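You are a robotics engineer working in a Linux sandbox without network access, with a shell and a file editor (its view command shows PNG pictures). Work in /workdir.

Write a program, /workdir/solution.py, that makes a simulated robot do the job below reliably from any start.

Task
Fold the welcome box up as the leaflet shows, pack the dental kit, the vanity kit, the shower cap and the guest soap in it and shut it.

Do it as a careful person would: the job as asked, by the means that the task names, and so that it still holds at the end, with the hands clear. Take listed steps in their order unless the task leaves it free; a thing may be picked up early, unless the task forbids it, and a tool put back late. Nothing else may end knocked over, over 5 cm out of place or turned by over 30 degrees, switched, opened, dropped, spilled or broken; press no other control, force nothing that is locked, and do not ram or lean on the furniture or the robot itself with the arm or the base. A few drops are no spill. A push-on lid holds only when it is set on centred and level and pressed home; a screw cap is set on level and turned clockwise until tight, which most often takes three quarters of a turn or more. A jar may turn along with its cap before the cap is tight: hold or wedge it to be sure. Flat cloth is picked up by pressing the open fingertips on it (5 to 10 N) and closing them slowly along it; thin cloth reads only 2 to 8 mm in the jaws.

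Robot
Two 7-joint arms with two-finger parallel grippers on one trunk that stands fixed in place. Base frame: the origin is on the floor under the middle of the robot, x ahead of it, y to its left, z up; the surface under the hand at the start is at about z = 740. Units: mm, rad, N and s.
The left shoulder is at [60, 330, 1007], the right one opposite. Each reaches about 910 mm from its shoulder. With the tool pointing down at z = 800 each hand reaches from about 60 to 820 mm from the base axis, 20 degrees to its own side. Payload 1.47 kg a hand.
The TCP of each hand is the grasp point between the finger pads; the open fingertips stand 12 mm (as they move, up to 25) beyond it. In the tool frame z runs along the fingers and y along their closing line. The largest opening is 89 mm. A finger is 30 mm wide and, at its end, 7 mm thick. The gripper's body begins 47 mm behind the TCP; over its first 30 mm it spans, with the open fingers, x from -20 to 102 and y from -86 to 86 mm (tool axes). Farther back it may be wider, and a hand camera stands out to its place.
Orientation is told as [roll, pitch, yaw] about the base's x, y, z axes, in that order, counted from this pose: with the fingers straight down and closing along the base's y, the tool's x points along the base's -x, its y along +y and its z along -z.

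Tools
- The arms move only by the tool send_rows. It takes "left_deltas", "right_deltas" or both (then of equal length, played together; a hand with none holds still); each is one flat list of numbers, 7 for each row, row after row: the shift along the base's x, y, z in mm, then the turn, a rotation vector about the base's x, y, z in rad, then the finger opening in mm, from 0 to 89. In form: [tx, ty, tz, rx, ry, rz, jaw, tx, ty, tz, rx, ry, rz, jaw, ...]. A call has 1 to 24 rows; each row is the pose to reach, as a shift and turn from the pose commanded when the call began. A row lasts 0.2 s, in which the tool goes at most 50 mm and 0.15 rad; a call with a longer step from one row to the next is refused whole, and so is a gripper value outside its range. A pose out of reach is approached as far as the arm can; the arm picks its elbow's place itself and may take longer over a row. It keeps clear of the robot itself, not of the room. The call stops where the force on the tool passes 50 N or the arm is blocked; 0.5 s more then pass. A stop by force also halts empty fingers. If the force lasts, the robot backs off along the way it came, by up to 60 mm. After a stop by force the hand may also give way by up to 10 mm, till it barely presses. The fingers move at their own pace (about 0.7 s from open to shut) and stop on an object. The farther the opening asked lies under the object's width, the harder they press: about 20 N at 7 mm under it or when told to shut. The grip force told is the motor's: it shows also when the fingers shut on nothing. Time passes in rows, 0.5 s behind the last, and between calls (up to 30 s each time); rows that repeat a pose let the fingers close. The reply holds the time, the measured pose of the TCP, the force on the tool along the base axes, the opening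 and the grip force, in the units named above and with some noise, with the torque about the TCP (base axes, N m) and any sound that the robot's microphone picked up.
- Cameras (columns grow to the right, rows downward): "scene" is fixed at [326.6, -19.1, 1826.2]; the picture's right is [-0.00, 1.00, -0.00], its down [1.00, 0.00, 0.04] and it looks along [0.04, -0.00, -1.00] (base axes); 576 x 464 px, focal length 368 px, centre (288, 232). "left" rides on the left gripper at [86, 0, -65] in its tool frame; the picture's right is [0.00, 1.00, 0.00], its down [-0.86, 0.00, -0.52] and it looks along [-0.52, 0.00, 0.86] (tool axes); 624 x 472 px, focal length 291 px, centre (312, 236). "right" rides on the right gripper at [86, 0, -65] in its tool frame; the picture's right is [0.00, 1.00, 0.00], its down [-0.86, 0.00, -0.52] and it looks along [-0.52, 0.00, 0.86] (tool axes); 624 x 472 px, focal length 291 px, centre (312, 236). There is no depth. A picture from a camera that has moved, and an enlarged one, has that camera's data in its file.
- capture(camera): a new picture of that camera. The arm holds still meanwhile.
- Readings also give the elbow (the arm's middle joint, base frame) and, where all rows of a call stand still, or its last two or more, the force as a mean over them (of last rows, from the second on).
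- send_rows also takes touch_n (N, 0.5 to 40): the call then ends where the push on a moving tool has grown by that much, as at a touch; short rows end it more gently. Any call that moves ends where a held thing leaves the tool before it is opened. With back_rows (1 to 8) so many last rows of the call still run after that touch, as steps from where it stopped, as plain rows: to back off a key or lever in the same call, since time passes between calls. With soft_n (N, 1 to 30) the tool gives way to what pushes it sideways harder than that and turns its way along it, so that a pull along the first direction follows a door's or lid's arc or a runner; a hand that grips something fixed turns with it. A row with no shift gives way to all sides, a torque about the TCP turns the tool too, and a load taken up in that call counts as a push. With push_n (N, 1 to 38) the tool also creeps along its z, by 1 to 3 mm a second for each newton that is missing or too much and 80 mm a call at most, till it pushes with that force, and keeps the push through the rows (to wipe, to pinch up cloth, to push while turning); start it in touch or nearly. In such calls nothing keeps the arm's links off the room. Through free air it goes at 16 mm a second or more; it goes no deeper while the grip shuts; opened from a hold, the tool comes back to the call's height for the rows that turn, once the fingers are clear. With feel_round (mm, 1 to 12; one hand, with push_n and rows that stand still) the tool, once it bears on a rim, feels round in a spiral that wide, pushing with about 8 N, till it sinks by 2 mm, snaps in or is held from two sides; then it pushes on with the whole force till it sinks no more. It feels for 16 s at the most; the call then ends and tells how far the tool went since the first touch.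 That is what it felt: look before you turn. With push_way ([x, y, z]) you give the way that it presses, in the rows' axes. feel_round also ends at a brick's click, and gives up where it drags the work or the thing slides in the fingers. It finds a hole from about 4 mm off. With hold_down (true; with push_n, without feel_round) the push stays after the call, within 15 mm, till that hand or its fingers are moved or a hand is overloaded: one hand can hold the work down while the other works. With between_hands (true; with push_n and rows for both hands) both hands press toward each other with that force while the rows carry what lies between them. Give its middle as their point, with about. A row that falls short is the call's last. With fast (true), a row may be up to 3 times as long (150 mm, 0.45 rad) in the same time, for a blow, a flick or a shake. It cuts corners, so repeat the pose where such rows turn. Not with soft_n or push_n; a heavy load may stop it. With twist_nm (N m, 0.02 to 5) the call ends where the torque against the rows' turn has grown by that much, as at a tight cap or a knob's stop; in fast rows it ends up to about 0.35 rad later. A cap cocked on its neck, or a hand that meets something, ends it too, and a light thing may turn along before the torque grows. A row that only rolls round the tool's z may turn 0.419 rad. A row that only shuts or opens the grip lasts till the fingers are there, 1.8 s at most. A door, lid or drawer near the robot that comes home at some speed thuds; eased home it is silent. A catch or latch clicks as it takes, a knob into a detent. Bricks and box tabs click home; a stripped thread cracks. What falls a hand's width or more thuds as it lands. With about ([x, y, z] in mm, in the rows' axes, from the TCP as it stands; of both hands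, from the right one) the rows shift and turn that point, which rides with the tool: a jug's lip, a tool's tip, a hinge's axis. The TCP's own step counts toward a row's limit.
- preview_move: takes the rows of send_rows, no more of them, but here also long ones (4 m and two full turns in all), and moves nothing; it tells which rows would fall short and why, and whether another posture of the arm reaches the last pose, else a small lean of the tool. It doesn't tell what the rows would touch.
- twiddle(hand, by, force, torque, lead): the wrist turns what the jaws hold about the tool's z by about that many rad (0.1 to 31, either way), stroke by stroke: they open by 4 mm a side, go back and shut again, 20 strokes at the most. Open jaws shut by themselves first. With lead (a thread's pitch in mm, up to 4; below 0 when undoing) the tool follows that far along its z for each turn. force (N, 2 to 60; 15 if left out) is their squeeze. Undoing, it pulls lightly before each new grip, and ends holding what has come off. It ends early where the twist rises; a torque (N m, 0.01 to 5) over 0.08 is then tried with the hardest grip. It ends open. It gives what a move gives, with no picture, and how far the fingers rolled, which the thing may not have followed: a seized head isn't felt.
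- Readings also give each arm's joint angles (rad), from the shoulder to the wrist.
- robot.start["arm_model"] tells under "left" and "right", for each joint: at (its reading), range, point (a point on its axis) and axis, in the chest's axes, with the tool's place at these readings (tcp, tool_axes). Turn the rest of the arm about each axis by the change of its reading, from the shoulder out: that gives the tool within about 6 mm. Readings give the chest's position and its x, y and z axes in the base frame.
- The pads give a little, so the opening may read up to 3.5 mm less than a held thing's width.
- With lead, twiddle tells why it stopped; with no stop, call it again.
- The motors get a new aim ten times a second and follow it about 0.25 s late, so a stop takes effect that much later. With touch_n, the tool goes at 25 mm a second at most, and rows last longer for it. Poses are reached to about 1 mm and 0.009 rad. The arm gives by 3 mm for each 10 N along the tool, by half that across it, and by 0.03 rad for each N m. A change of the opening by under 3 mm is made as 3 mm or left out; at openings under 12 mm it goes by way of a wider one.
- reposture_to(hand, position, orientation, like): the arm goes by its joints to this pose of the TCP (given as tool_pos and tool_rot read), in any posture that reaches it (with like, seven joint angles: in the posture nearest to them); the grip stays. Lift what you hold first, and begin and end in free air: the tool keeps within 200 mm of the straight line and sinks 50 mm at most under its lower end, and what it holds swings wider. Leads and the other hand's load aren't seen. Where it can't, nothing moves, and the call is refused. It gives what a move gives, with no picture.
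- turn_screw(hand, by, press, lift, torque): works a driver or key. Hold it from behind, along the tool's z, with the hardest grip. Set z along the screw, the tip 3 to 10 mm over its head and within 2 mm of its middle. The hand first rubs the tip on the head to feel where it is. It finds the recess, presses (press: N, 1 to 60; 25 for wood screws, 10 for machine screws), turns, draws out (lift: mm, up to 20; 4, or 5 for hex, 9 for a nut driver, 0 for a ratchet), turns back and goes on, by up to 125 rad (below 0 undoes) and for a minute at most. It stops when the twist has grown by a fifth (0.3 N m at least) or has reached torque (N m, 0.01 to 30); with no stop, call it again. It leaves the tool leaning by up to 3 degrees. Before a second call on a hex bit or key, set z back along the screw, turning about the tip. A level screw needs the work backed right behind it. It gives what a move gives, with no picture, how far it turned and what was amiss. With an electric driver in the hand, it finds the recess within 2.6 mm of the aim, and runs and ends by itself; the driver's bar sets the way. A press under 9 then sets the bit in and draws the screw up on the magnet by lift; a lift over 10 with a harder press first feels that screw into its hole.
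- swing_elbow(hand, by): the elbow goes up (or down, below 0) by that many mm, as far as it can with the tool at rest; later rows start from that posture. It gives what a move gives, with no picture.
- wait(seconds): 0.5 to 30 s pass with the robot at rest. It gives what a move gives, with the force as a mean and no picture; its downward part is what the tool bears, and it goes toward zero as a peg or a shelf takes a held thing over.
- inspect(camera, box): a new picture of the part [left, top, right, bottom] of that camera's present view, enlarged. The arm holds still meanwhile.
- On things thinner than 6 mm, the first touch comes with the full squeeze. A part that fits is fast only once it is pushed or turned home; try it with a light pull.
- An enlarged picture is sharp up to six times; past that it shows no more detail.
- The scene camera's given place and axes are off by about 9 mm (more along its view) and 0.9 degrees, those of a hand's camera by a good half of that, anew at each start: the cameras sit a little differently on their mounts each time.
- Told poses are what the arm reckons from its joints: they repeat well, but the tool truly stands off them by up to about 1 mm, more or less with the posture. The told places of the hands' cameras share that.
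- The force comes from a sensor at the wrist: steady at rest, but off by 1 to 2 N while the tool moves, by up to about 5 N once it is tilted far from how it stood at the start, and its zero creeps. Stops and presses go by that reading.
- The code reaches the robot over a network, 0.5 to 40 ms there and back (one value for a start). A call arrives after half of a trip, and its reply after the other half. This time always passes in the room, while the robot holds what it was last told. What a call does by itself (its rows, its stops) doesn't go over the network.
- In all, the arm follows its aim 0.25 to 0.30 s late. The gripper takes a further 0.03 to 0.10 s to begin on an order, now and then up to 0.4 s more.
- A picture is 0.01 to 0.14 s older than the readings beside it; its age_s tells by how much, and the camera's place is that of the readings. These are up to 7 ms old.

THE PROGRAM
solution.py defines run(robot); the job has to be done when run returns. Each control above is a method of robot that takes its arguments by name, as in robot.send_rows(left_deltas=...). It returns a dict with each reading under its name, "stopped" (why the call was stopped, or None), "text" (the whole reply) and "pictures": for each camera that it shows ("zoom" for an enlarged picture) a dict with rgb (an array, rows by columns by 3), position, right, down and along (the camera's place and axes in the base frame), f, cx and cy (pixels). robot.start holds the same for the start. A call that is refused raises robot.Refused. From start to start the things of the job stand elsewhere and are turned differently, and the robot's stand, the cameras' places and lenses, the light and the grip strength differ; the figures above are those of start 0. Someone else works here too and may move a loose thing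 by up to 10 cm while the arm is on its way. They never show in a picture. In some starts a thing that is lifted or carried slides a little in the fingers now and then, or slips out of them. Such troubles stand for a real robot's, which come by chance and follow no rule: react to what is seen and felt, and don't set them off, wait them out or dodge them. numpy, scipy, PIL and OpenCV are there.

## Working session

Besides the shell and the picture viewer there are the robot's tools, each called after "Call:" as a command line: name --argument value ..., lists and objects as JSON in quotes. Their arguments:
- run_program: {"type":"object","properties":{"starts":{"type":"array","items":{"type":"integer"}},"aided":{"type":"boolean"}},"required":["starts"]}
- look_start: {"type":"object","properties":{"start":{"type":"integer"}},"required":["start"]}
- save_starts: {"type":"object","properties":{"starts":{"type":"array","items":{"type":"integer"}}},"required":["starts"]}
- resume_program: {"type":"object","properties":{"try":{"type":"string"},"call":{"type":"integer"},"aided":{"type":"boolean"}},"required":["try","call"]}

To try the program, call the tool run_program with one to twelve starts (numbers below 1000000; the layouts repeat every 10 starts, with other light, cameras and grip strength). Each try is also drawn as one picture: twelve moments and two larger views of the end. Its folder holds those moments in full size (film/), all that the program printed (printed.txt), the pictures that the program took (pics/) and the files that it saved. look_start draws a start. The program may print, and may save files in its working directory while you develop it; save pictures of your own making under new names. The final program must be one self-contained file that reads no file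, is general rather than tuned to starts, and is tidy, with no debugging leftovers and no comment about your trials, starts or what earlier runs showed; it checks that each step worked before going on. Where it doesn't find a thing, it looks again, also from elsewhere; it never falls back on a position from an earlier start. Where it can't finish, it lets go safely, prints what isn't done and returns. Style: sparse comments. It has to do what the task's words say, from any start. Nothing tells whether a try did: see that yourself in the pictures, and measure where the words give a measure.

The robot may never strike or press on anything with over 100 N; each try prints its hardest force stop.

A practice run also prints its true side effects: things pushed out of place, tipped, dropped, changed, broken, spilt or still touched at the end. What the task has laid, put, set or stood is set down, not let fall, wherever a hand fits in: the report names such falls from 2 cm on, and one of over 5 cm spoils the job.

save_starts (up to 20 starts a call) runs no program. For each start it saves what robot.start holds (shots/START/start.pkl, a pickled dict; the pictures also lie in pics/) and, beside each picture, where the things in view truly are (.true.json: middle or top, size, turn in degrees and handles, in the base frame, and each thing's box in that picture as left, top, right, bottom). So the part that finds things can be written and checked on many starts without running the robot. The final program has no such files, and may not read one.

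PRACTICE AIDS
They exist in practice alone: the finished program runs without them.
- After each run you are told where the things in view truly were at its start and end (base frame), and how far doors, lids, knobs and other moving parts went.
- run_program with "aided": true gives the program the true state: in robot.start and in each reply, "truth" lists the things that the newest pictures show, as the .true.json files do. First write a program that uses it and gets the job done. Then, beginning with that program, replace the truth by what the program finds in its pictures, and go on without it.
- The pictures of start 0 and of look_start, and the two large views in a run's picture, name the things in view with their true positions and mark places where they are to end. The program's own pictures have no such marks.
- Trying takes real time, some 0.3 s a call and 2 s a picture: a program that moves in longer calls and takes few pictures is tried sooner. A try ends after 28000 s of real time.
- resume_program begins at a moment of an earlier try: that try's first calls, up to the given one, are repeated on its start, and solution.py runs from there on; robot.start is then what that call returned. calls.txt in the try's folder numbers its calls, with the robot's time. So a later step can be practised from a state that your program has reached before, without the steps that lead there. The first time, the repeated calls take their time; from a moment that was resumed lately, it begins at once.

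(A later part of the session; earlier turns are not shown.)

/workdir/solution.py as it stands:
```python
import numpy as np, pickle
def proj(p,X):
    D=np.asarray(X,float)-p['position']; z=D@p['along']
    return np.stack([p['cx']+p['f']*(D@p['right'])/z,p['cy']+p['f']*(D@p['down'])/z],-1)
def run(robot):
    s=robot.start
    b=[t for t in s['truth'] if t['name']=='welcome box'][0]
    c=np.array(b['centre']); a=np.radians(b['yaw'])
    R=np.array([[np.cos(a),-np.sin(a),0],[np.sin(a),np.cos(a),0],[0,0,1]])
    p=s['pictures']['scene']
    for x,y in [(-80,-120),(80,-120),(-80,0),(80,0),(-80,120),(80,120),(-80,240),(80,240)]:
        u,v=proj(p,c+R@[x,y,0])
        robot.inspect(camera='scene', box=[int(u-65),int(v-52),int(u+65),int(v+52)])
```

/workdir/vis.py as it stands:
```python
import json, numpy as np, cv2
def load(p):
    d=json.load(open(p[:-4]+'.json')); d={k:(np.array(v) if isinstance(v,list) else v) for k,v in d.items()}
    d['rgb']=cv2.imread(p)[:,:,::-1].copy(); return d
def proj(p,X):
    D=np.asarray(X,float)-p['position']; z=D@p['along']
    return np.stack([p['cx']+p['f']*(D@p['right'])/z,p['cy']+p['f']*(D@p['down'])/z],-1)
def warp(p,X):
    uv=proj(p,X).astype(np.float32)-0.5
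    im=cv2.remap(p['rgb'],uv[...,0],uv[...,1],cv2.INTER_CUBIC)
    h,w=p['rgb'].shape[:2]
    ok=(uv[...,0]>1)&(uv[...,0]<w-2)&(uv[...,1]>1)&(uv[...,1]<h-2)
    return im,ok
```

View /workdir/tmp/blank.png

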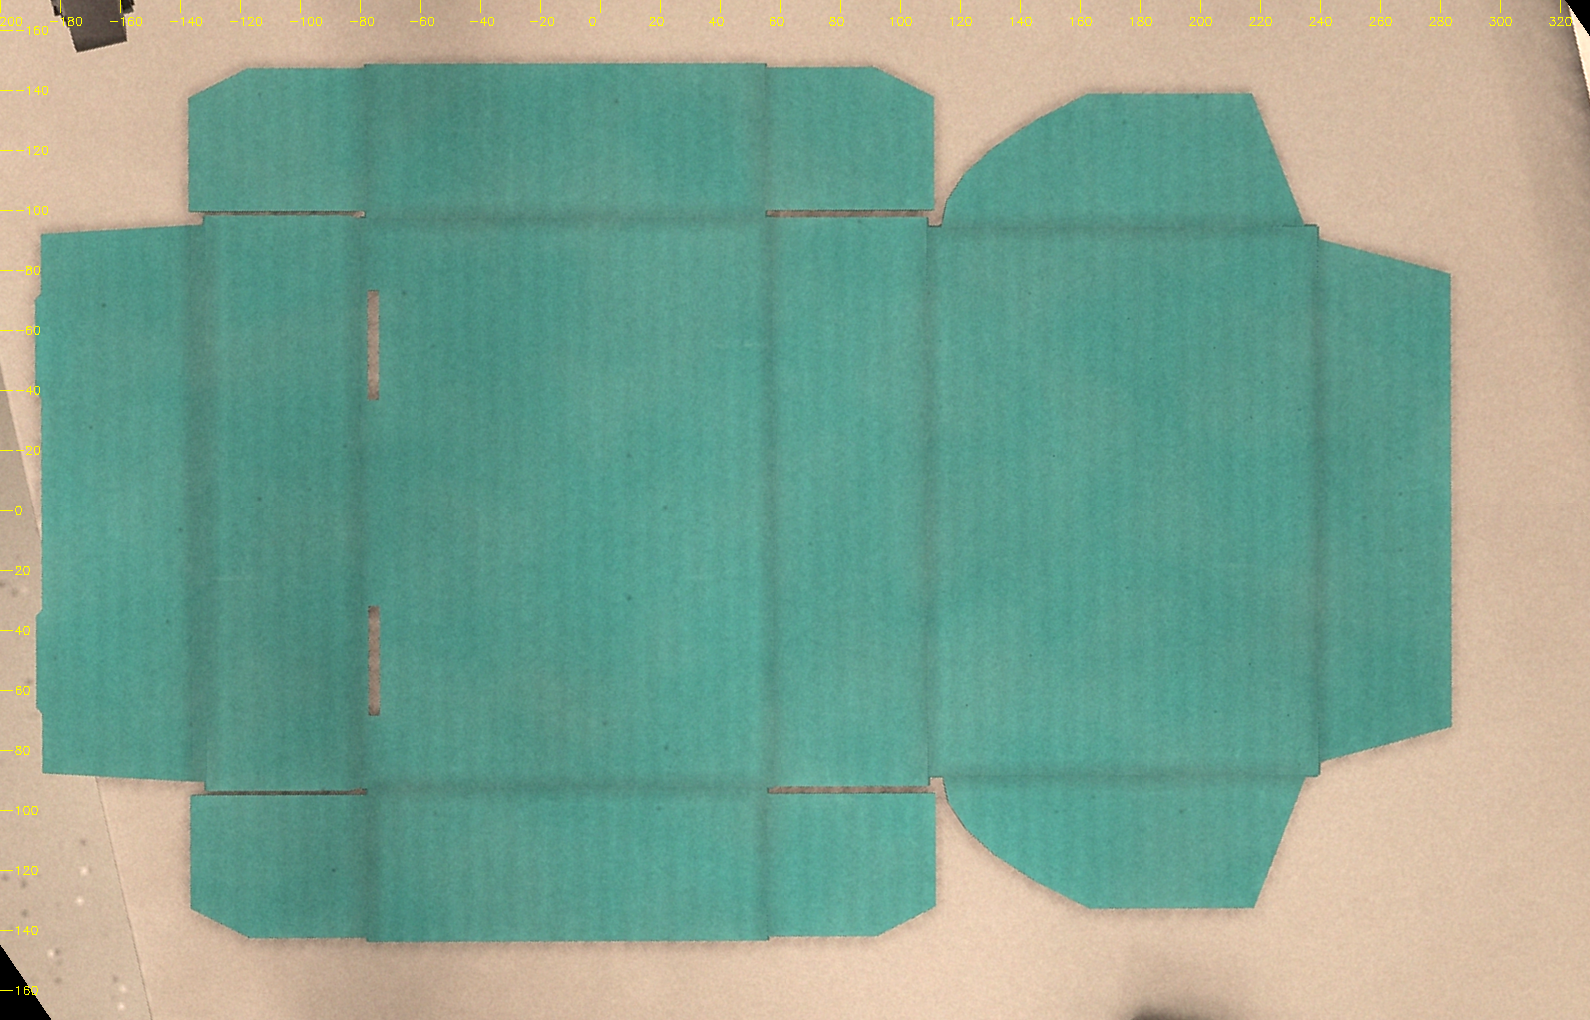

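```bash
cd /workdir; pip list 2>/dev/null | head -50; which gcc g++ cc; mkdir -p exp; cat > exp/lib.py <<'E'
import numpy as np, cv2, pickle
from scipy.spatial.transform import Rotation as Rot
R0=np.diag([-1.,1.,-1.])
def rv(v): return Rot.from_rotvec(np.asarray(v,float)).as_matrix()
def logR(R): return Rot.from_matrix(R).as_rotvec()
def Rx(d): return rv([np.radians(d),0,0])
def Ry(d): return rv([0,np.radians(d),0])
def Rz(d): return rv([0,0,np.radians(d)])
def unit(v): v=np.asarray(v,float); return v/np.linalg.norm(v)
def V(*a): return np.array(a,float)
def proj(p,X):
    D=np.asarray(X,float)-p['position']; z=D@p['along']
    return np.stack([p['cx']+p['f']*(D@p['right'])/z,p['cy']+p['f']*(D@p['down'])/z],-1)
def tool(z,x):
    z=unit(z); x=np.asarray(x,float); x=unit(x-z*(x@z)); return np.stack([x,np.cross(z,x),z],1)
class Bot:
    def __init__(s,robot):
        s.robot=robot; s.r=robot.start; s.cmd={}; s.jaw={}
        for h in ('left','right'):
            s.cmd[h]=s.pose(h); s.jaw[h]=float(np.clip(s.r[h+'_gripper_width'],0,89))
            if s.jaw[h]>88: s.jaw[h]=89.
    def pose(s,h):
        return np.array(s.r[h+'_tool_pos'],float), Rot.from_euler('xyz',s.r[h+'_tool_rot']).as_matrix()@R0
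    def force(s,h): return np.array(s.r[h+'_contact_force'],float)
    def sync(s,h): s.cmd[h]=s.pose(h)
    def take(s,r):
        s.r={**s.r,**r}; return r
    def play(s,paths,**kw):
        n=max(len(p) for p in paths.values())
        for i in range(0,n,24):
            a={}
            for h,p in paths.items():
                p=list(p)+[p[-1]]*(n-len(p)); p0,Q0=s.cmd[h]; rows=[]
                for P,Q,j in p[i:i+24]: rows+=[*(P-p0),*logR(Q@Q0.T),float(j)]
                a[h+'_deltas']=[float(x) for x in rows]; s.cmd[h]=(np.array(P),Q); s.jaw[h]=j
            r=s.take(s.robot.send_rows(**a,**kw))
            if r['stopped']: print('STOP',r['stopped'])
            if r['stopped'] or 'push_n' in kw or 'soft_n' in kw:
                for h in paths: s.sync(h)
            if r['stopped']: break
        return r
    def line(s,h,P=None,Q=None,jaw=None,step=45,turn=0.14,frm=None,n=None):
        p0,Q0=frm or s.cmd[h]
        P=p0 if P is None else np.asarray(P,float); Q=Q0 if Q is None else Q; jaw=s.jaw[h] if jaw is None else jaw
        w=logR(Q@Q0.T); n=n or max(1,int(np.ceil(max(np.linalg.norm(P-p0)/step,np.linalg.norm(w)/turn))))
        return [(p0+(P-p0)*t,rv(w*t)@Q0,jaw) for t in np.arange(1,n+1)/n]
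    def go(s,h,P=None,Q=None,jaw=None,step=45,turn=0.14,n=None,**kw):
        return s.play({h:s.line(h,P,Q,jaw,step,turn,n=n)},**kw)
    def rel(s,h,d,**kw): return s.go(h,s.cmd[h][0]+np.asarray(d,float),**kw)
    def show(s,tag='',hs=('left','right')):
        o=f"[{s.r['clock']:.1f}] {tag}"
        for h in hs:
            p,Q=s.pose(h); o+=f" | {h[0]} p={p.round(1).tolist()} e={(p-s.cmd[h][0]).round(1).tolist()} F={s.force(h).round(1).tolist()} w={s.r[h+'_gripper_width']}"
        print(o)
    def truth(s,name=None):
        t={x['name'].replace('welcome box ',''):x for x in s.r.get('truth',[])}
        return t if name is None else t.get(name)
    def angles(s): return {k:v['now'] for k,v in s.truth().items() if 'now' in v}
    def cap(s,c): return s.take(s.robot.capture(camera=c))['pictures'][c]
    def zoom(s,X,half=60,cam='scene'):
        if not hasattr(s,'sc'): s.sc=s.robot.start.get('pictures',{}).get('scene') or s.cap('scene')
        u,v=proj(s.sc,X); hv=half*464/576
        u=np.clip(u,half,576-half); v=np.clip(v,hv,464-hv)
        return s.take(s.robot.inspect(camera=cam,box=[int(u-half),int(v-hv),int(u+half),int(v+hv)]))['pictures']['zoom']
E
cat > exp/e1.py <<'E'
def run(robot):
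    b=Bot(robot)
    b.go('left',[380,400,1050])
    Q=tool([0,1,0],[0,0,-1])
    r=b.go('right',[400,-60,1200],Q)
    print(r['text']); print(r.keys())
    b.show()
    for j in (89,60,30,10,0):
        b.go('right',jaw=j,n=5); b.show(j)
        b.zoom(b.pose('right')[0]+[0,-40,0],80)
    b.go('right',Q=tool([0,1,0],[-1,0,0])); b.show()
    b.zoom(b.pose('right')[0]+[0,-40,0],80)
    b.zoom(b.pose('right')[0]+[0,-120,0],160)
    b.zoom(b.pose('right')[0]+[0,0,0],48)
    b.go('right',Q=Q); b.show()
    b.zoom(b.pose('right')[0]+[0,0,0],48)
    b.zoom(b.pose('right')[0]+[0,-120,0],160)
E
cat > mk.sh <<'E'
#!/bin/bash
cat /workdir/exp/lib.py "$@" > /workdir/solution.py; python3 -m py_compile /workdir/solution.py
E
chmod +x mk.sh; ./mk.sh exp/e1.py
```

```text
which: no gcc in (/usr/local/sbin:/usr/local/bin:/usr/sbin:/usr/bin:/sbin:/bin)
which: no g++ in (/usr/local/sbin:/usr/local/bin:/usr/sbin:/usr/bin:/sbin:/bin)
which: no cc in (/usr/local/sbin:/usr/local/bin:/usr/sbin:/usr/bin:/sbin:/bin)
```

Call:
run_program --starts '[0]' --aided true

```text
start 0: the program ran to its end; ended at 20 s after 19 calls; force stops 0; side effects: none; picture: runs/004_start0/film.png
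truly, at the start (base frame, mm): welcome box middle [432.0, -39.0, 741.0], turned -81.0 degrees; dental kit middle [541.0, -299.0, 749.0], turned 64.0 degrees; welcome box inside top [433.0, -39.0, 742.0], turned -81.0 degrees; vanity kit middle [386.0, -393.0, 749.0], turned -180.0 degrees; shower cap middle [618.0, 246.0, 749.0], turned 68.0 degrees; guest soap middle [347.0, 252.0, 749.0], turned 49.0 degrees; welcome box left side middle [414.0, 82.0, 741.0], turned to 0.0 degrees (shut 90.0, open 0.0); welcome box left back ear middle [508.0, 95.0, 741.0], turned to 0.0 degrees (shut 90.0, open 0.0); welcome box right side middle [450.0, -160.0, 741.0], turned to 0.0 degrees (shut 90.0, open 0.0); welcome box right front ear middle [354.0, -174.0, 741.0], turned to -0.0 degrees (shut 90.0, open 0.0); welcome box left front ear middle [318.0, 67.0, 741.0], turned to -0.0 degrees (shut 90.0, open 0.0); welcome box right back ear middle [544.0, -146.0, 741.0], turned to 0.0 degrees (shut 90.0, open 0.0); welcome box left lid wing middle [604.0, 100.0, 741.0], turned to 0.0 degrees (shut 90.0, open 0.0); welcome box back wall middle [526.0, -25.0, 741.0], turned to -0.0 degrees (shut 90.0, open 0.0); welcome box front wall middle [337.0, -53.0, 741.0], turned to -0.0 degrees (shut 90.0, open 0.0); welcome box wall top middle [309.0, -58.0, 741.0], turned to -0.0 degrees (shut 90.0, open 0.0)
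truly, at the end (base frame, mm): welcome box middle [432.0, -39.0, 741.0], turned -81.0 degrees; dental kit middle [541.0, -299.0, 749.0], turned 64.0 degrees; welcome box inside top [433.0, -39.0, 742.0], turned -81.0 degrees; vanity kit middle [386.0, -393.0, 749.0], turned -180.0 degrees; shower cap middle [618.0, 246.0, 749.0], turned 68.0 degrees; guest soap middle [347.0, 252.0, 749.0], turned 49.0 degrees; welcome box front wall middle [337.0, -53.0, 741.0], turned to -0.0 degrees (shut 90.0, open 0.0); welcome box left side middle [414.0, 82.0, 741.0], turned to 0.0 degrees (shut 90.0, open 0.0); welcome box right side middle [450.0, -160.0, 741.0], turned to 0.0 degrees (shut 90.0, open 0.0); welcome box wall top middle [309.0, -58.0, 741.0], turned to -0.0 degrees (shut 90.0, open 0.0); welcome box right front ear middle [354.0, -174.0, 741.0], turned to -0.0 degrees (shut 90.0, open 0.0)
truly, parts that move: welcome box left side turns from 90 (shut) to 0 (open) degrees: 0 at the start, 0 to 0 on the way, 0 at the end; welcome box left back ear turns from 90 (shut) to 0 (open) degrees: 0 at the start, 0 to 0 on the way, 0 at the end; welcome box right side turns from 90 (shut) to 0 (open) degrees: 0 at the start, 0 to 0 on the way, 0 at the end; welcome box right front ear turns from 90 (shut) to 0 (open) degrees: -0 at the start, -0 to -0 on the way, -0 at the end; welcome box left front ear turns from 90 (shut) to 0 (open) degrees: -0 at the start, -0 to -0 on the way, -0 at the end; welcome box right back ear turns from 90 (shut) to 0 (open) degrees: 0 at the start, 0 to 0 on the way, 0 at the end; welcome box left lid wing turns from 90 (shut) to 0 (open) degrees: 0 at the start, 0 to 0 on the way, 0 at the end; welcome box back wall turns from 90 (shut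) to 0 (open) degrees: -0 at the start, -0 to -0 on the way, -0 at the end
53, 1.452, -2.995]
left_elbow: [-44.0, 435.0, 1265.1]
right_tool_pos: [402.0, -78.3, 1176.5]
right_tool_rot: [0.704, -1.342, 0.702]
right_contact_force: [-0.3, -0.2, -0.3]
right_torque: [0.01, -0.03, 0.02]
right_gripper_width: 88.7
right_gripper_force: 0.1
right_joint angles: [2.059, -2.019, -0.958, 2.494, -1.274, 0.895, -3.063]
right_elbow: [228.0, -555.2, 907.0]
right hand out of reach, approached as far as the arm can: row 14 (row 14: joint 2, 7 at its end (1 is at the shoulder); short by 14.0 mm and 0.14 rad)
right joints allow a turn about the tool's z of: [6.283, 0.0]
chest position: [0.1, -0.1, 1006.9]
chest axes: [[1.0, 0.0001, 0.0], [-0.0001, 1.0, 0.0], [0.0, 0.0, 1.0]]
dict_keys(['stopped', 'text', 'clock', 'left_tool_pos', 'left_tool_rot', 'left_contact_force', 'left_torque', 'left_gripper_width', 'left_gripper_force', 'left_joint angles', 'left_elbow', 'right_tool_pos', 'right_tool_rot', 'right_contact_force', 'right_torque', 'right_gripper_width', 'right_gripper_force', 'right_joint angles', 'right_elbow', 'right hand out of reach, approached as far as the arm can', "right joints allow a turn about the tool's z of", 'chest position', 'chest axes', 'truth', 'pictures'])
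[5.3]  | l p=[379.6, 400.0, 1050.0] e=[-0.4, 0.0, 0.0] F=[-0.1, -0.2, 0.0] w=88.7 | r p=[402.0, -78.3, 1176.5] e=[2.0, -18.3, -23.5] F=[-0.3, -0.2, -0.3] w=88.7
[6.9] 89 | l p=[379.7, 399.9, 1049.9] e=[-0.3, -0.1, -0.1] F=[0.2, 0.2, 0.1] w=88.7 | r p=[401.6, -78.5, 1176.6] e=[1.6, -18.5, -23.4] F=[-0.1, 0.0, -0.2] w=88.7
[8.9] 60 | l p=[379.7, 399.8, 1049.9] e=[-0.3, -0.2, -0.1] F=[-0.1, 0.1, 0.0] w=88.7 | r p=[401.6, -78.5, 1176.6] e=[1.6, -18.5, -23.4] F=[0.0, -0.2, -0.3] w=60.0
[10.6] 30 | l p=[379.7, 399.8, 1049.9] e=[-0.3, -0.2, -0.1] F=[0.1, 0.1, -0.1] w=88.7 | r p=[401.6, -78.5, 1176.6] e=[1.6, -18.5, -23.4] F=[0.0, -0.2, -0.4] w=29.9
[12.4] 10 | l p=[379.7, 399.8, 1049.9] e=[-0.3, -0.2, -0.1] F=[-0.2, 0.2, -0.1] w=88.7 | r p=[401.6, -78.5, 1176.6] e=[1.6, -18.5, -23.4] F=[-0.1, -0.1, -0.3] w=9.9
[14.2] 0 | l p=[379.7, 399.8, 1049.9] e=[-0.3, -0.2, -0.1] F=[0.0, 0.0, -0.2] w=88.7 | r p=[401.6, -78.5, 1176.6] e=[1.6, -18.5, -23.4] F=[-0.1, -0.1, -0.4] w=0.0
[17.1]  | l p=[379.7, 399.8, 1049.9] e=[-0.3, -0.2, -0.1] F=[0.2, -0.1, -0.1] w=88.7 | r p=[401.6, -78.5, 1176.4] e=[1.6, -18.5, -23.6] F=[-0.1, 0.0, -0.6] w=0.0
[20.1]  | l p=[379.8, 399.7, 1049.9] e=[-0.2, -0.3, -0.1] F=[0.0, 0.2, -0.3] w=88.7 | r p=[401.8, -78.8, 1176.7] e=[1.8, -18.8, -23.3] F=[0.0, 0.3, 0.1] w=0.0
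```

```bash
cd /workdir; cat > mont.py <<'E'
import sys, glob, cv2, numpy as np
# mont.py run pattern cols [scale] [idx...]
run=glob.glob(f'/workdir/runs/{int(sys.argv[1]):03d}_*')[0]
pat=sys.argv[2]; cols=int(sys.argv[3]); sc=float(sys.argv[4]) if len(sys.argv)>4 else 1
fs=sorted(glob.glob(f'{run}/{pat}.png'))
if len(sys.argv)>5:
    idx=eval('np.arange(len(fs))['+sys.argv[5]+']'); fs=[fs[i] for i in idx]
W,H=int(576*sc),int(464*sc)
ims=[]
for f in fs:
    im=cv2.resize(cv2.imread(f),(W,H),interpolation=cv2.INTER_AREA if sc<1 else cv2.INTER_CUBIC)
    im=(255*(im/255.)**0.7).astype(np.uint8)
    cv2.putText(im,f.split('/')[-1][:-4],(4,16),0,0.5,(0,255,255),1); ims.append(im)
while len(ims)%cols: ims.append(np.zeros((H,W,3),np.uint8))
cv2.imwrite('/workdir/tmp/m.png',np.vstack([np.hstack(ims[i:i+cols]) for i in range(0,len(ims),cols)]))
print(len(fs))
E
ls runs/004_start0/pics | grep png | tr '\n' ' '; head -c 1500 runs/004_start0/printed.txt; python3 mont.py 4 'pics/*zoom' 3 0.9; python3 -m pip list 2>/dev/null | head; python3 -c "import mujoco"; python3 -c "import matplotlib"; python3 -c "import numba"; python3 -V
```

```text
000_left.png 000_right.png 000_scene.png 005_zoom.png 007_zoom.png 010_zoom.png 012_zoom.png 014_zoom.png 017_zoom.png 018_zoom.png 019_zoom.png 021_zoom.png 022_zoom.png clock: 5.3
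left_tool_pos: [379.6, 400.0, 1050.0]
left_tool_rot: [0.0, 0.0, 0.0]
left_contact_force: [-0.1, -0.2, 0.0]
left_torque: [0.03, -0.01, 0.0]
left_gripper_width: 88.7
left_gripper_force: 0.1
left_joint angles: [0.592, -0.661, -0.592, 2.269, -0.353, 1.452, -2.995]
left_elbow: [-44.0, 435.0, 1265.1]
right_tool_pos: [402.0, -78.3, 1176.5]
right_tool_rot: [0.704, -1.342, 0.702]
right_contact_force: [-0.3, -0.2, -0.3]
right_torque: [0.01, -0.03, 0.02]
right_gripper_width: 88.7
right_gripper_force: 0.1
right_joint angles: [2.059, -2.019, -0.958, 2.494, -1.274, 0.895, -3.063]
right_elbow: [228.0, -555.2, 907.0]
right hand out of reach, approached as far as the arm can: row 14 (row 14: joint 2, 7 at its end (1 is at the shoulder); short by 14.0 mm and 0.14 rad)
right joints allow a turn about the tool's z of: [6.283, 0.0]
chest position: [0.1, -0.1, 1006.9]
chest axes: [[1.0, 0.0001, 0.0], [-0.0001, 1.0, 0.0], [0.0, 0.0, 1.0]]
dict_keys(['stopped', 'text', 'clock', 'left_tool_pos', 'left_tool_rot', 'left_contact_force', 'left_torque', 'left_gripper_width', 'left_gripper_force', 'left_joint angles', 'left_elbow', 'right_tool_pos', 'right_tool_rot', 'right_contact_force', 'right_torque', 'right_gripper_width', 'right_gripper_force', 'right_joint angles', 'right_elbow', 'right hand out of reach, approached as far as the arm can', "right joints allow a turn about the tool's z of", 'chest position', 'chest axes', 'truth', 'pictures'])
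[5.3]  | l p=[379.6, 400.0, 1050.0] e=[-0.4, 010
Python 3.13.15Traceback (most recent call last):
  File "<string>", line 1, in <module>
    import matplotlib
ModuleNotFoundError: No module named 'matplotlib'
Traceback (most recent call last):
  File "<string>", line 1, in <module>
    import numba
ModuleNotFoundError: No module named 'numba'
```

View /workdir/tmp/m.png

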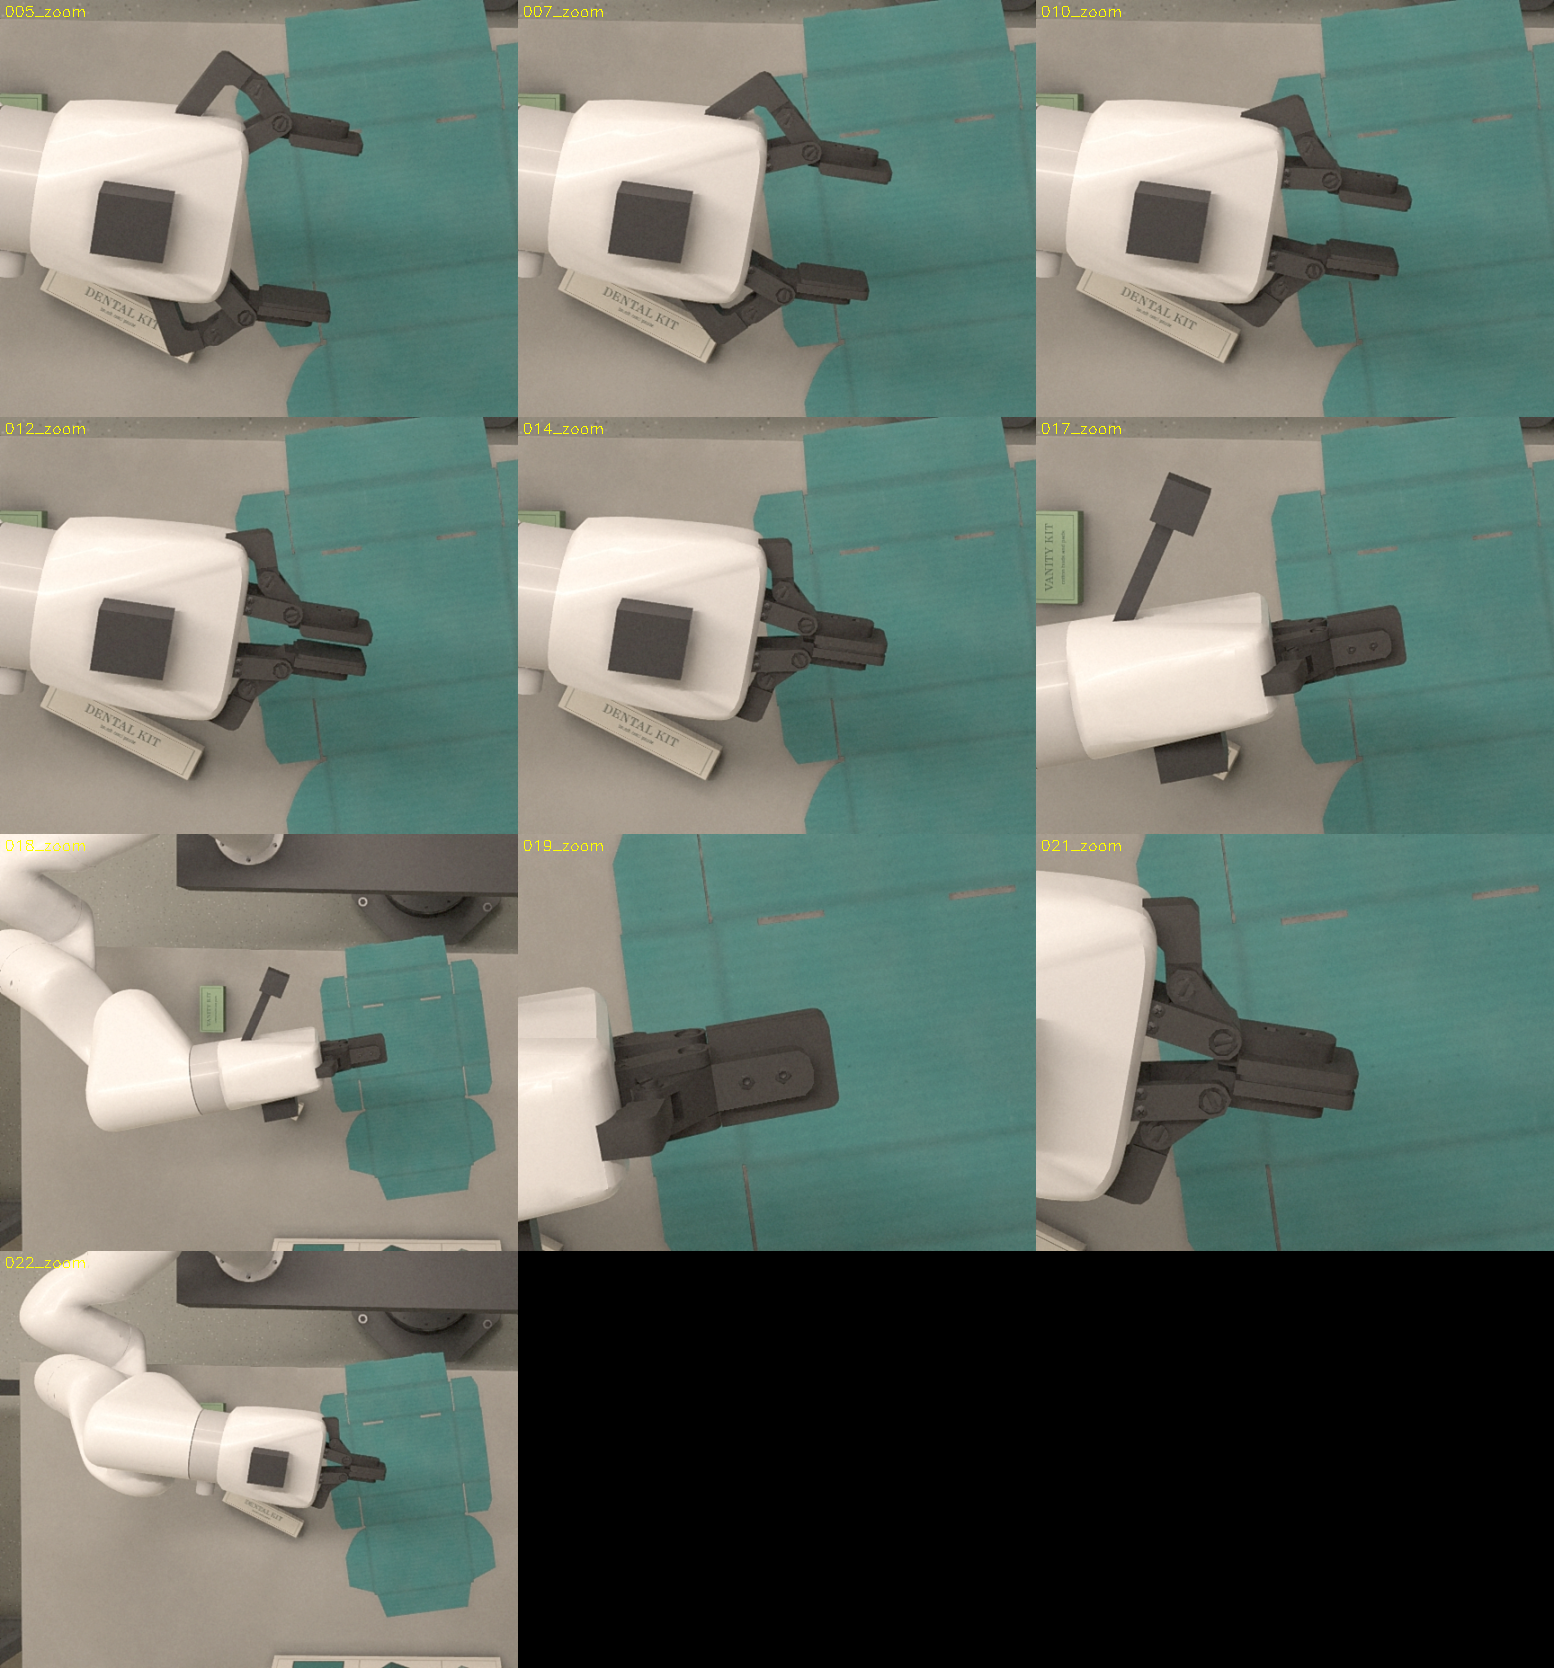

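```bash
cd /workdir; python3 -c "import mujoco; print(mujoco.__version__)"; python3 - <<'E'
from vis import *
from scipy.spatial.transform import Rotation as Rot
R0=np.diag([-1.,1,-1])
Q=Rot.from_euler('xyz',[0.704,-1.342,0.702]).as_matrix()@R0; p=np.array([401.7,-78.6,1176.6])
S=4
ims=[]
for n in ('005','010','014'):
    P=load(f'runs/004_start0/pics/{n}_zoom.png')
    Z,Y=np.meshgrid(np.arange(-160,40,1/S),np.arange(-95,95,1/S))
    X=p+np.stack([0*Z,Y,Z],-1)@Q.T
    im,ok=warp(P,X); im=(255*(im/255.)**0.6).astype(np.uint8)
    for z in range(-160,40,10):
        u=int((z+160)*S); cv2.line(im,(u,0),(u,im.shape[0]),(255,0,0) if z==0 else (120,160,255),1) if z%20==0 else None; cv2.putText(im,str(z),(u-12,12),0,0.35,(255,0,0))
    for y in range(-80,95,20):
        v=int((y+95)*S); cv2.line(im,(0,v),(im.shape[1],v),(255,0,0) if y==0 else (120,160,255),1); cv2.putText(im,str(y),(0,v),0,0.35,(255,0,0))
    ims.append(im)
cv2.imwrite('tmp/m.png',np.hstack([ims[0],ims[2]])[:,:,::-1])
E
```

```text
3.10.0
```

View /workdir/tmp/m.png

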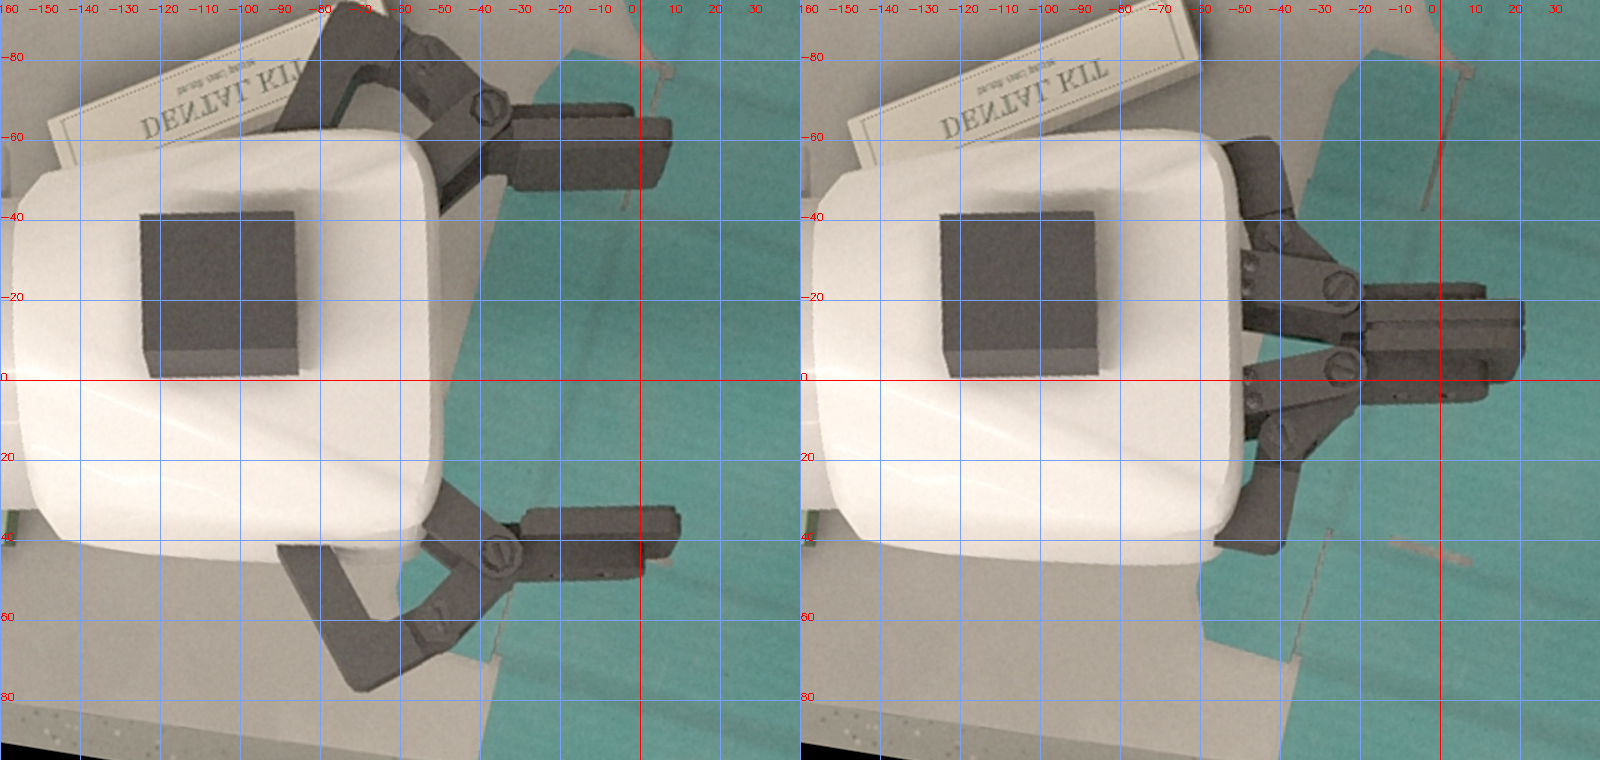

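```bash
cd /workdir; cat >> exp/lib.py <<'E'
def tipz(w):
    q=np.linspace(0,0.87,60); op=2*(35+35.465*np.cos(q)-42.039*np.sin(q)-26.003)
    z=59.098+35.465*np.sin(q)+42.039*np.cos(q)+61-150
    return float(np.interp(w,op[::-1],z[::-1]))
class Box:
    def __init__(s,c,yaw): s.c=V(c[0],c[1],740); s.R=Rz(yaw); s.yaw=yaw
    def P(s,*p): return s.c+s.R@V(*p)
    def D(s,*d): return s.R@V(*d)
    def inv(s,p): return s.R.T@(np.asarray(p)-s.c)
def boxtruth(b):
    t=b.truth()['welcome box']; return Box(t['centre'],t['yaw'])
E
cat > exp/e2.py <<'E'
def run(robot):
    b=Bot(robot); B=boxtruth(b)
    QL=B.R@Ry(-25)@Rz(90)@R0
    QR=B.R@Rz(90)@R0
    pl=B.P(-20,0,2)-QL[:,2]*24.5
    r=b.play({'left':b.line('left',pl+[0,0,15],QL,0),'right':b.line('right',B.P(162,0,24.5+15),QR,0)})
    print(r['pictures'].keys() if 'pictures' in r else None, len(r['truth']))
    b.show()
    r=b.rel('left',[0,0,-20],touch_n=3); b.show('touch'); print(r['text'])
    r=b.rel('left',[0,0,0],push_n=20,push_way=[0,0,-1],hold_down=True,n=4); b.show('hold'); print(r['text'])
    r=b.rel('right',[0,0,-20],touch_n=2); b.show('touch r')
    b.take(robot.wait(seconds=0.5)); b.show()
    for i in range(3):
        b.rel('right',[0,0,0.3]); b.show('up')
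    r=b.rel('right',B.D(-15,0,0),touch_n=2,n=8); b.show('touch edge'); print(B.inv(b.pose('right')[0]))
    b.zoom(B.P(100,0,0),60); print(b.angles())
    for i in range(4):
        b.rel('right',B.D(-0.3,0,2)); b.show('lift'); print(b.angles())
    b.zoom(B.P(100,0,0),60); print(b.angles())
    b.cap('right');b.cap('left')
E
./mk.sh exp/e2.py
```

```text
(no output)
```

Call:
run_program --starts '[0]' --aided true

```text
start 0: the program ran to its end; ended at 14 s after 17 calls; force stops 0; side effects: amenity is still touched; picture: runs/005_start0/film.png
truly, at the start (base frame, mm): welcome box middle [432.0, -39.0, 741.0], turned -81.0 degrees; dental kit middle [541.0, -299.0, 749.0], turned 64.0 degrees; welcome box inside top [433.0, -39.0, 742.0], turned -81.0 degrees; vanity kit middle [386.0, -393.0, 749.0], turned -180.0 degrees; shower cap middle [618.0, 246.0, 749.0], turned 68.0 degrees; guest soap middle [347.0, 252.0, 749.0], turned 49.0 degrees; welcome box left side middle [414.0, 82.0, 741.0], turned to 0.0 degrees (shut 90.0, open 0.0); welcome box left back ear middle [508.0, 95.0, 741.0], turned to 0.0 degrees (shut 90.0, open 0.0); welcome box right side middle [450.0, -160.0, 741.0], turned to 0.0 degrees (shut 90.0, open 0.0); welcome box right front ear middle [354.0, -174.0, 741.0], turned to -0.0 degrees (shut 90.0, open 0.0); welcome box left front ear middle [318.0, 67.0, 741.0], turned to -0.0 degrees (shut 90.0, open 0.0); welcome box right back ear middle [544.0, -146.0, 741.0], turned to 0.0 degrees (shut 90.0, open 0.0); welcome box left lid wing middle [604.0, 100.0, 741.0], turned to 0.0 degrees (shut 90.0, open 0.0); welcome box back wall middle [526.0, -25.0, 741.0], turned to -0.0 degrees (shut 90.0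, open 0.0); welcome box front wall middle [337.0, -53.0, 741.0], turned to -0.0 degrees (shut 90.0, open 0.0); welcome box wall top middle [309.0, -58.0, 741.0], turned to -0.0 degrees (shut 90.0, open 0.0)
truly, at the end (base frame, mm): welcome box middle [434.0, -41.0, 741.0], turned -82.0 degrees; dental kit middle [541.0, -299.0, 749.0], turned 64.0 degrees; welcome box inside top [435.0, -41.0, 742.0], turned -82.0 degrees; vanity kit middle [386.0, -393.0, 749.0], turned -180.0 degrees; shower cap middle [618.0, 246.0, 749.0], turned 68.0 degrees; guest soap middle [347.0, 252.0, 749.0], turned 49.0 degrees; welcome box right side middle [452.0, -162.0, 742.0], turned to 1.2 degrees (shut 90.0, open 0.0); welcome box left side middle [416.0, 80.0, 741.0], turned to 0.0 degrees (shut 90.0, open 0.0); welcome box front wall middle [339.0, -55.0, 741.0], turned to 0.0 degrees (shut 90.0, open 0.0); welcome box back wall middle [528.0, -27.0, 741.0], turned to 0.0 degrees (shut 90.0, open 0.0); welcome box right back ear middle [546.0, -148.0, 742.0], turned to 0.0 degrees (shut 90.0, open 0.0); welcome box right front ear middle [356.0, -176.0, 742.0], turned to 0.0 degrees (shut 90.0, open 0.0); welcome box wall top middle [311.0, -59.0, 741.0], turned to -0.0 degrees (shut 90.0, open 0.0); welcome box left back ear middle [510.0, 93.0, 741.0], turned to 0.0 degrees (shut 90.0, open 0.0); welcome box left front ear middle [320.0, 65.0, 741.0], turned to 0.0 degrees (shut 90.0, open 0.0); welcome box inner wall middle [283.0, -63.0, 741.0], turned to -0.0 degrees (shut 90.0, open 0.0)
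truly, parts that move: welcome box left side turns from 90 (shut) to 0 (open) degrees: 0 at the start, 0 to 0 on the way, 0 at the end; welcome box left back ear turns from 90 (shut) to 0 (open) degrees: 0 at the start, 0 to 0 on the way, 0 at the end; welcome box right side turns from 90 (shut) to 0 (open) degrees: 0 at the start, 0 to 1.6 on the way, 1.2 at the end; welcome box right front ear turns from 90 (shut) to 0 (open) degrees: -0 at the start, -0 to -0 on the way, 0 at the end; welcome box left front ear turns from 90 (shut) to 0 (open) degrees: -0 at the start, -0 to -0 on the way, 0 at the end; welcome box right back ear turns from 90 (shut) to 0 (open) degrees: 0 at the start, 0 to 0 on the way, 0 at the end; welcome box left lid wing turns from 90 (shut) to 0 (open) degrees: 0 at the start, 0 to 0 on the way, 0 at the end; welcome box back wall turns from 90 (shut) to 0 (open) degrees: -0 at the start, -0 to -0 on the way, 0 at the end
, 0.0] F=[-3.7, 5.2, 19.7] w=0.0 | r p=[457.3, -198.6, 764.3] e=[0.0, 0.0, -0.6] F=[-0.1, -0.1, 0.0] w=0.0
[9.7] up | l p=[428.6, -10.0, 764.5] e=[0.2, -0.3, 0.0] F=[-3.5, 5.4, 19.5] w=0.0 | r p=[457.3, -198.6, 764.3] e=[0.0, 0.0, -0.9] F=[-0.2, 0.0, 0.0] w=0.0
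STOP stopped in row 6 (right hand): the force on the tool changed by as much as was asked; the commanded pose now lies on the row's line, as far along as the tool got
[11.3] touch edge | l p=[428.7, -10.1, 764.5] e=[0.3, -0.4, 0.0] F=[-3.3, 5.0, 19.5] w=0.0 | r p=[456.0, -193.0, 765.2] e=[0.0, 0.0, 0.0] F=[0.5, -1.3, 0.1] w=0.0
[155.85843161  -0.38638744  25.2       ]
{'right side': 0.3, 'left side': 0.0, 'right back ear': 0.0, 'front wall': 0.0, 'back wall': 0.0, 'right front ear': 0.0, 'wall top': -0.0, 'left back ear': 0.0, 'left front ear': 0.0, 'inner wall': -0.0}
[12.1] lift | l p=[428.7, -10.1, 764.5] e=[0.3, -0.4, 0.0] F=[-3.5, 5.3, 19.7] w=0.0 | r p=[456.0, -193.2, 766.2] e=[0.0, -0.5, -1.0] F=[0.6, -0.9, -0.2] w=0.0
{'right side': 1.6, 'left side': 0.0, 'front wall': 0.0, 'right back ear': 0.0, 'back wall': 0.0, 'right front ear': 0.0, 'wall top': -0.0, 'left back ear': 0.0, 'left front ear': 0.0, 'inner wall': -0.0}
[12.8] lift | l p=[428.8, -10.1, 764.5] e=[0.4, -0.4, 0.0] F=[-3.4, 5.2, 19.6] w=0.0 | r p=[456.5, -192.7, 769.3] e=[0.6, -0.3, 0.1] F=[-0.2, -0.1, 0.0] w=0.0
{'right side': 1.2, 'left side': 0.0, 'front wall': 0.0, 'right back ear': 0.0, 'back wall': 0.0, 'right front ear': 0.0, 'wall top': -0.0, 'left back ear': 0.0, 'left front ear': 0.0, 'inner wall': -0.0}
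[13.6] lift | l p=[428.8, -10.2, 764.5] e=[0.4, -0.5, 0.0] F=[-3.5, 5.4, 19.7] w=0.0 | r p=[455.9, -192.3, 770.8] e=[0.0, -0.2, -0.4] F=[0.1, 0.0, 0.0] w=0.0
{'right side': 1.2, 'left side': 0.0, 'front wall': 0.0, 'back wall': 0.0, 'right back ear': 0.0, 'right front ear': 0.0, 'wall top': -0.0, 'left back ear': 0.0, 'left front ear': 0.0, 'inner wall': -0.0}
[14.3] lift | l p=[428.8, -10.2, 764.5] e=[0.4, -0.5, 0.0] F=[-3.6, 5.2, 19.4] w=0.0 | r p=[455.6, -192.2, 773.0] e=[-0.2, -0.4, -0.2] F=[0.0, 0.0, -0.1] w=0.0
{'right side': 1.2, 'left side': 0.0, 'front wall': 0.0, 'back wall': 0.0, 'right back ear': 0.0, 'right front ear': 0.0, 'wall top': -0.0, 'left back ear': 0.0, 'left front ear': 0.0, 'inner wall': -0.0}
{'right side': 1.2, 'left side': 0.0, 'front wall': 0.0, 'back wall': 0.0, 'right back ear': 0.0, 'right front ear': 0.0, 'wall top': -0.0, 'left back ear': 0.0, 'left front ear': 0.0, 'inner wall': -0.0}
```

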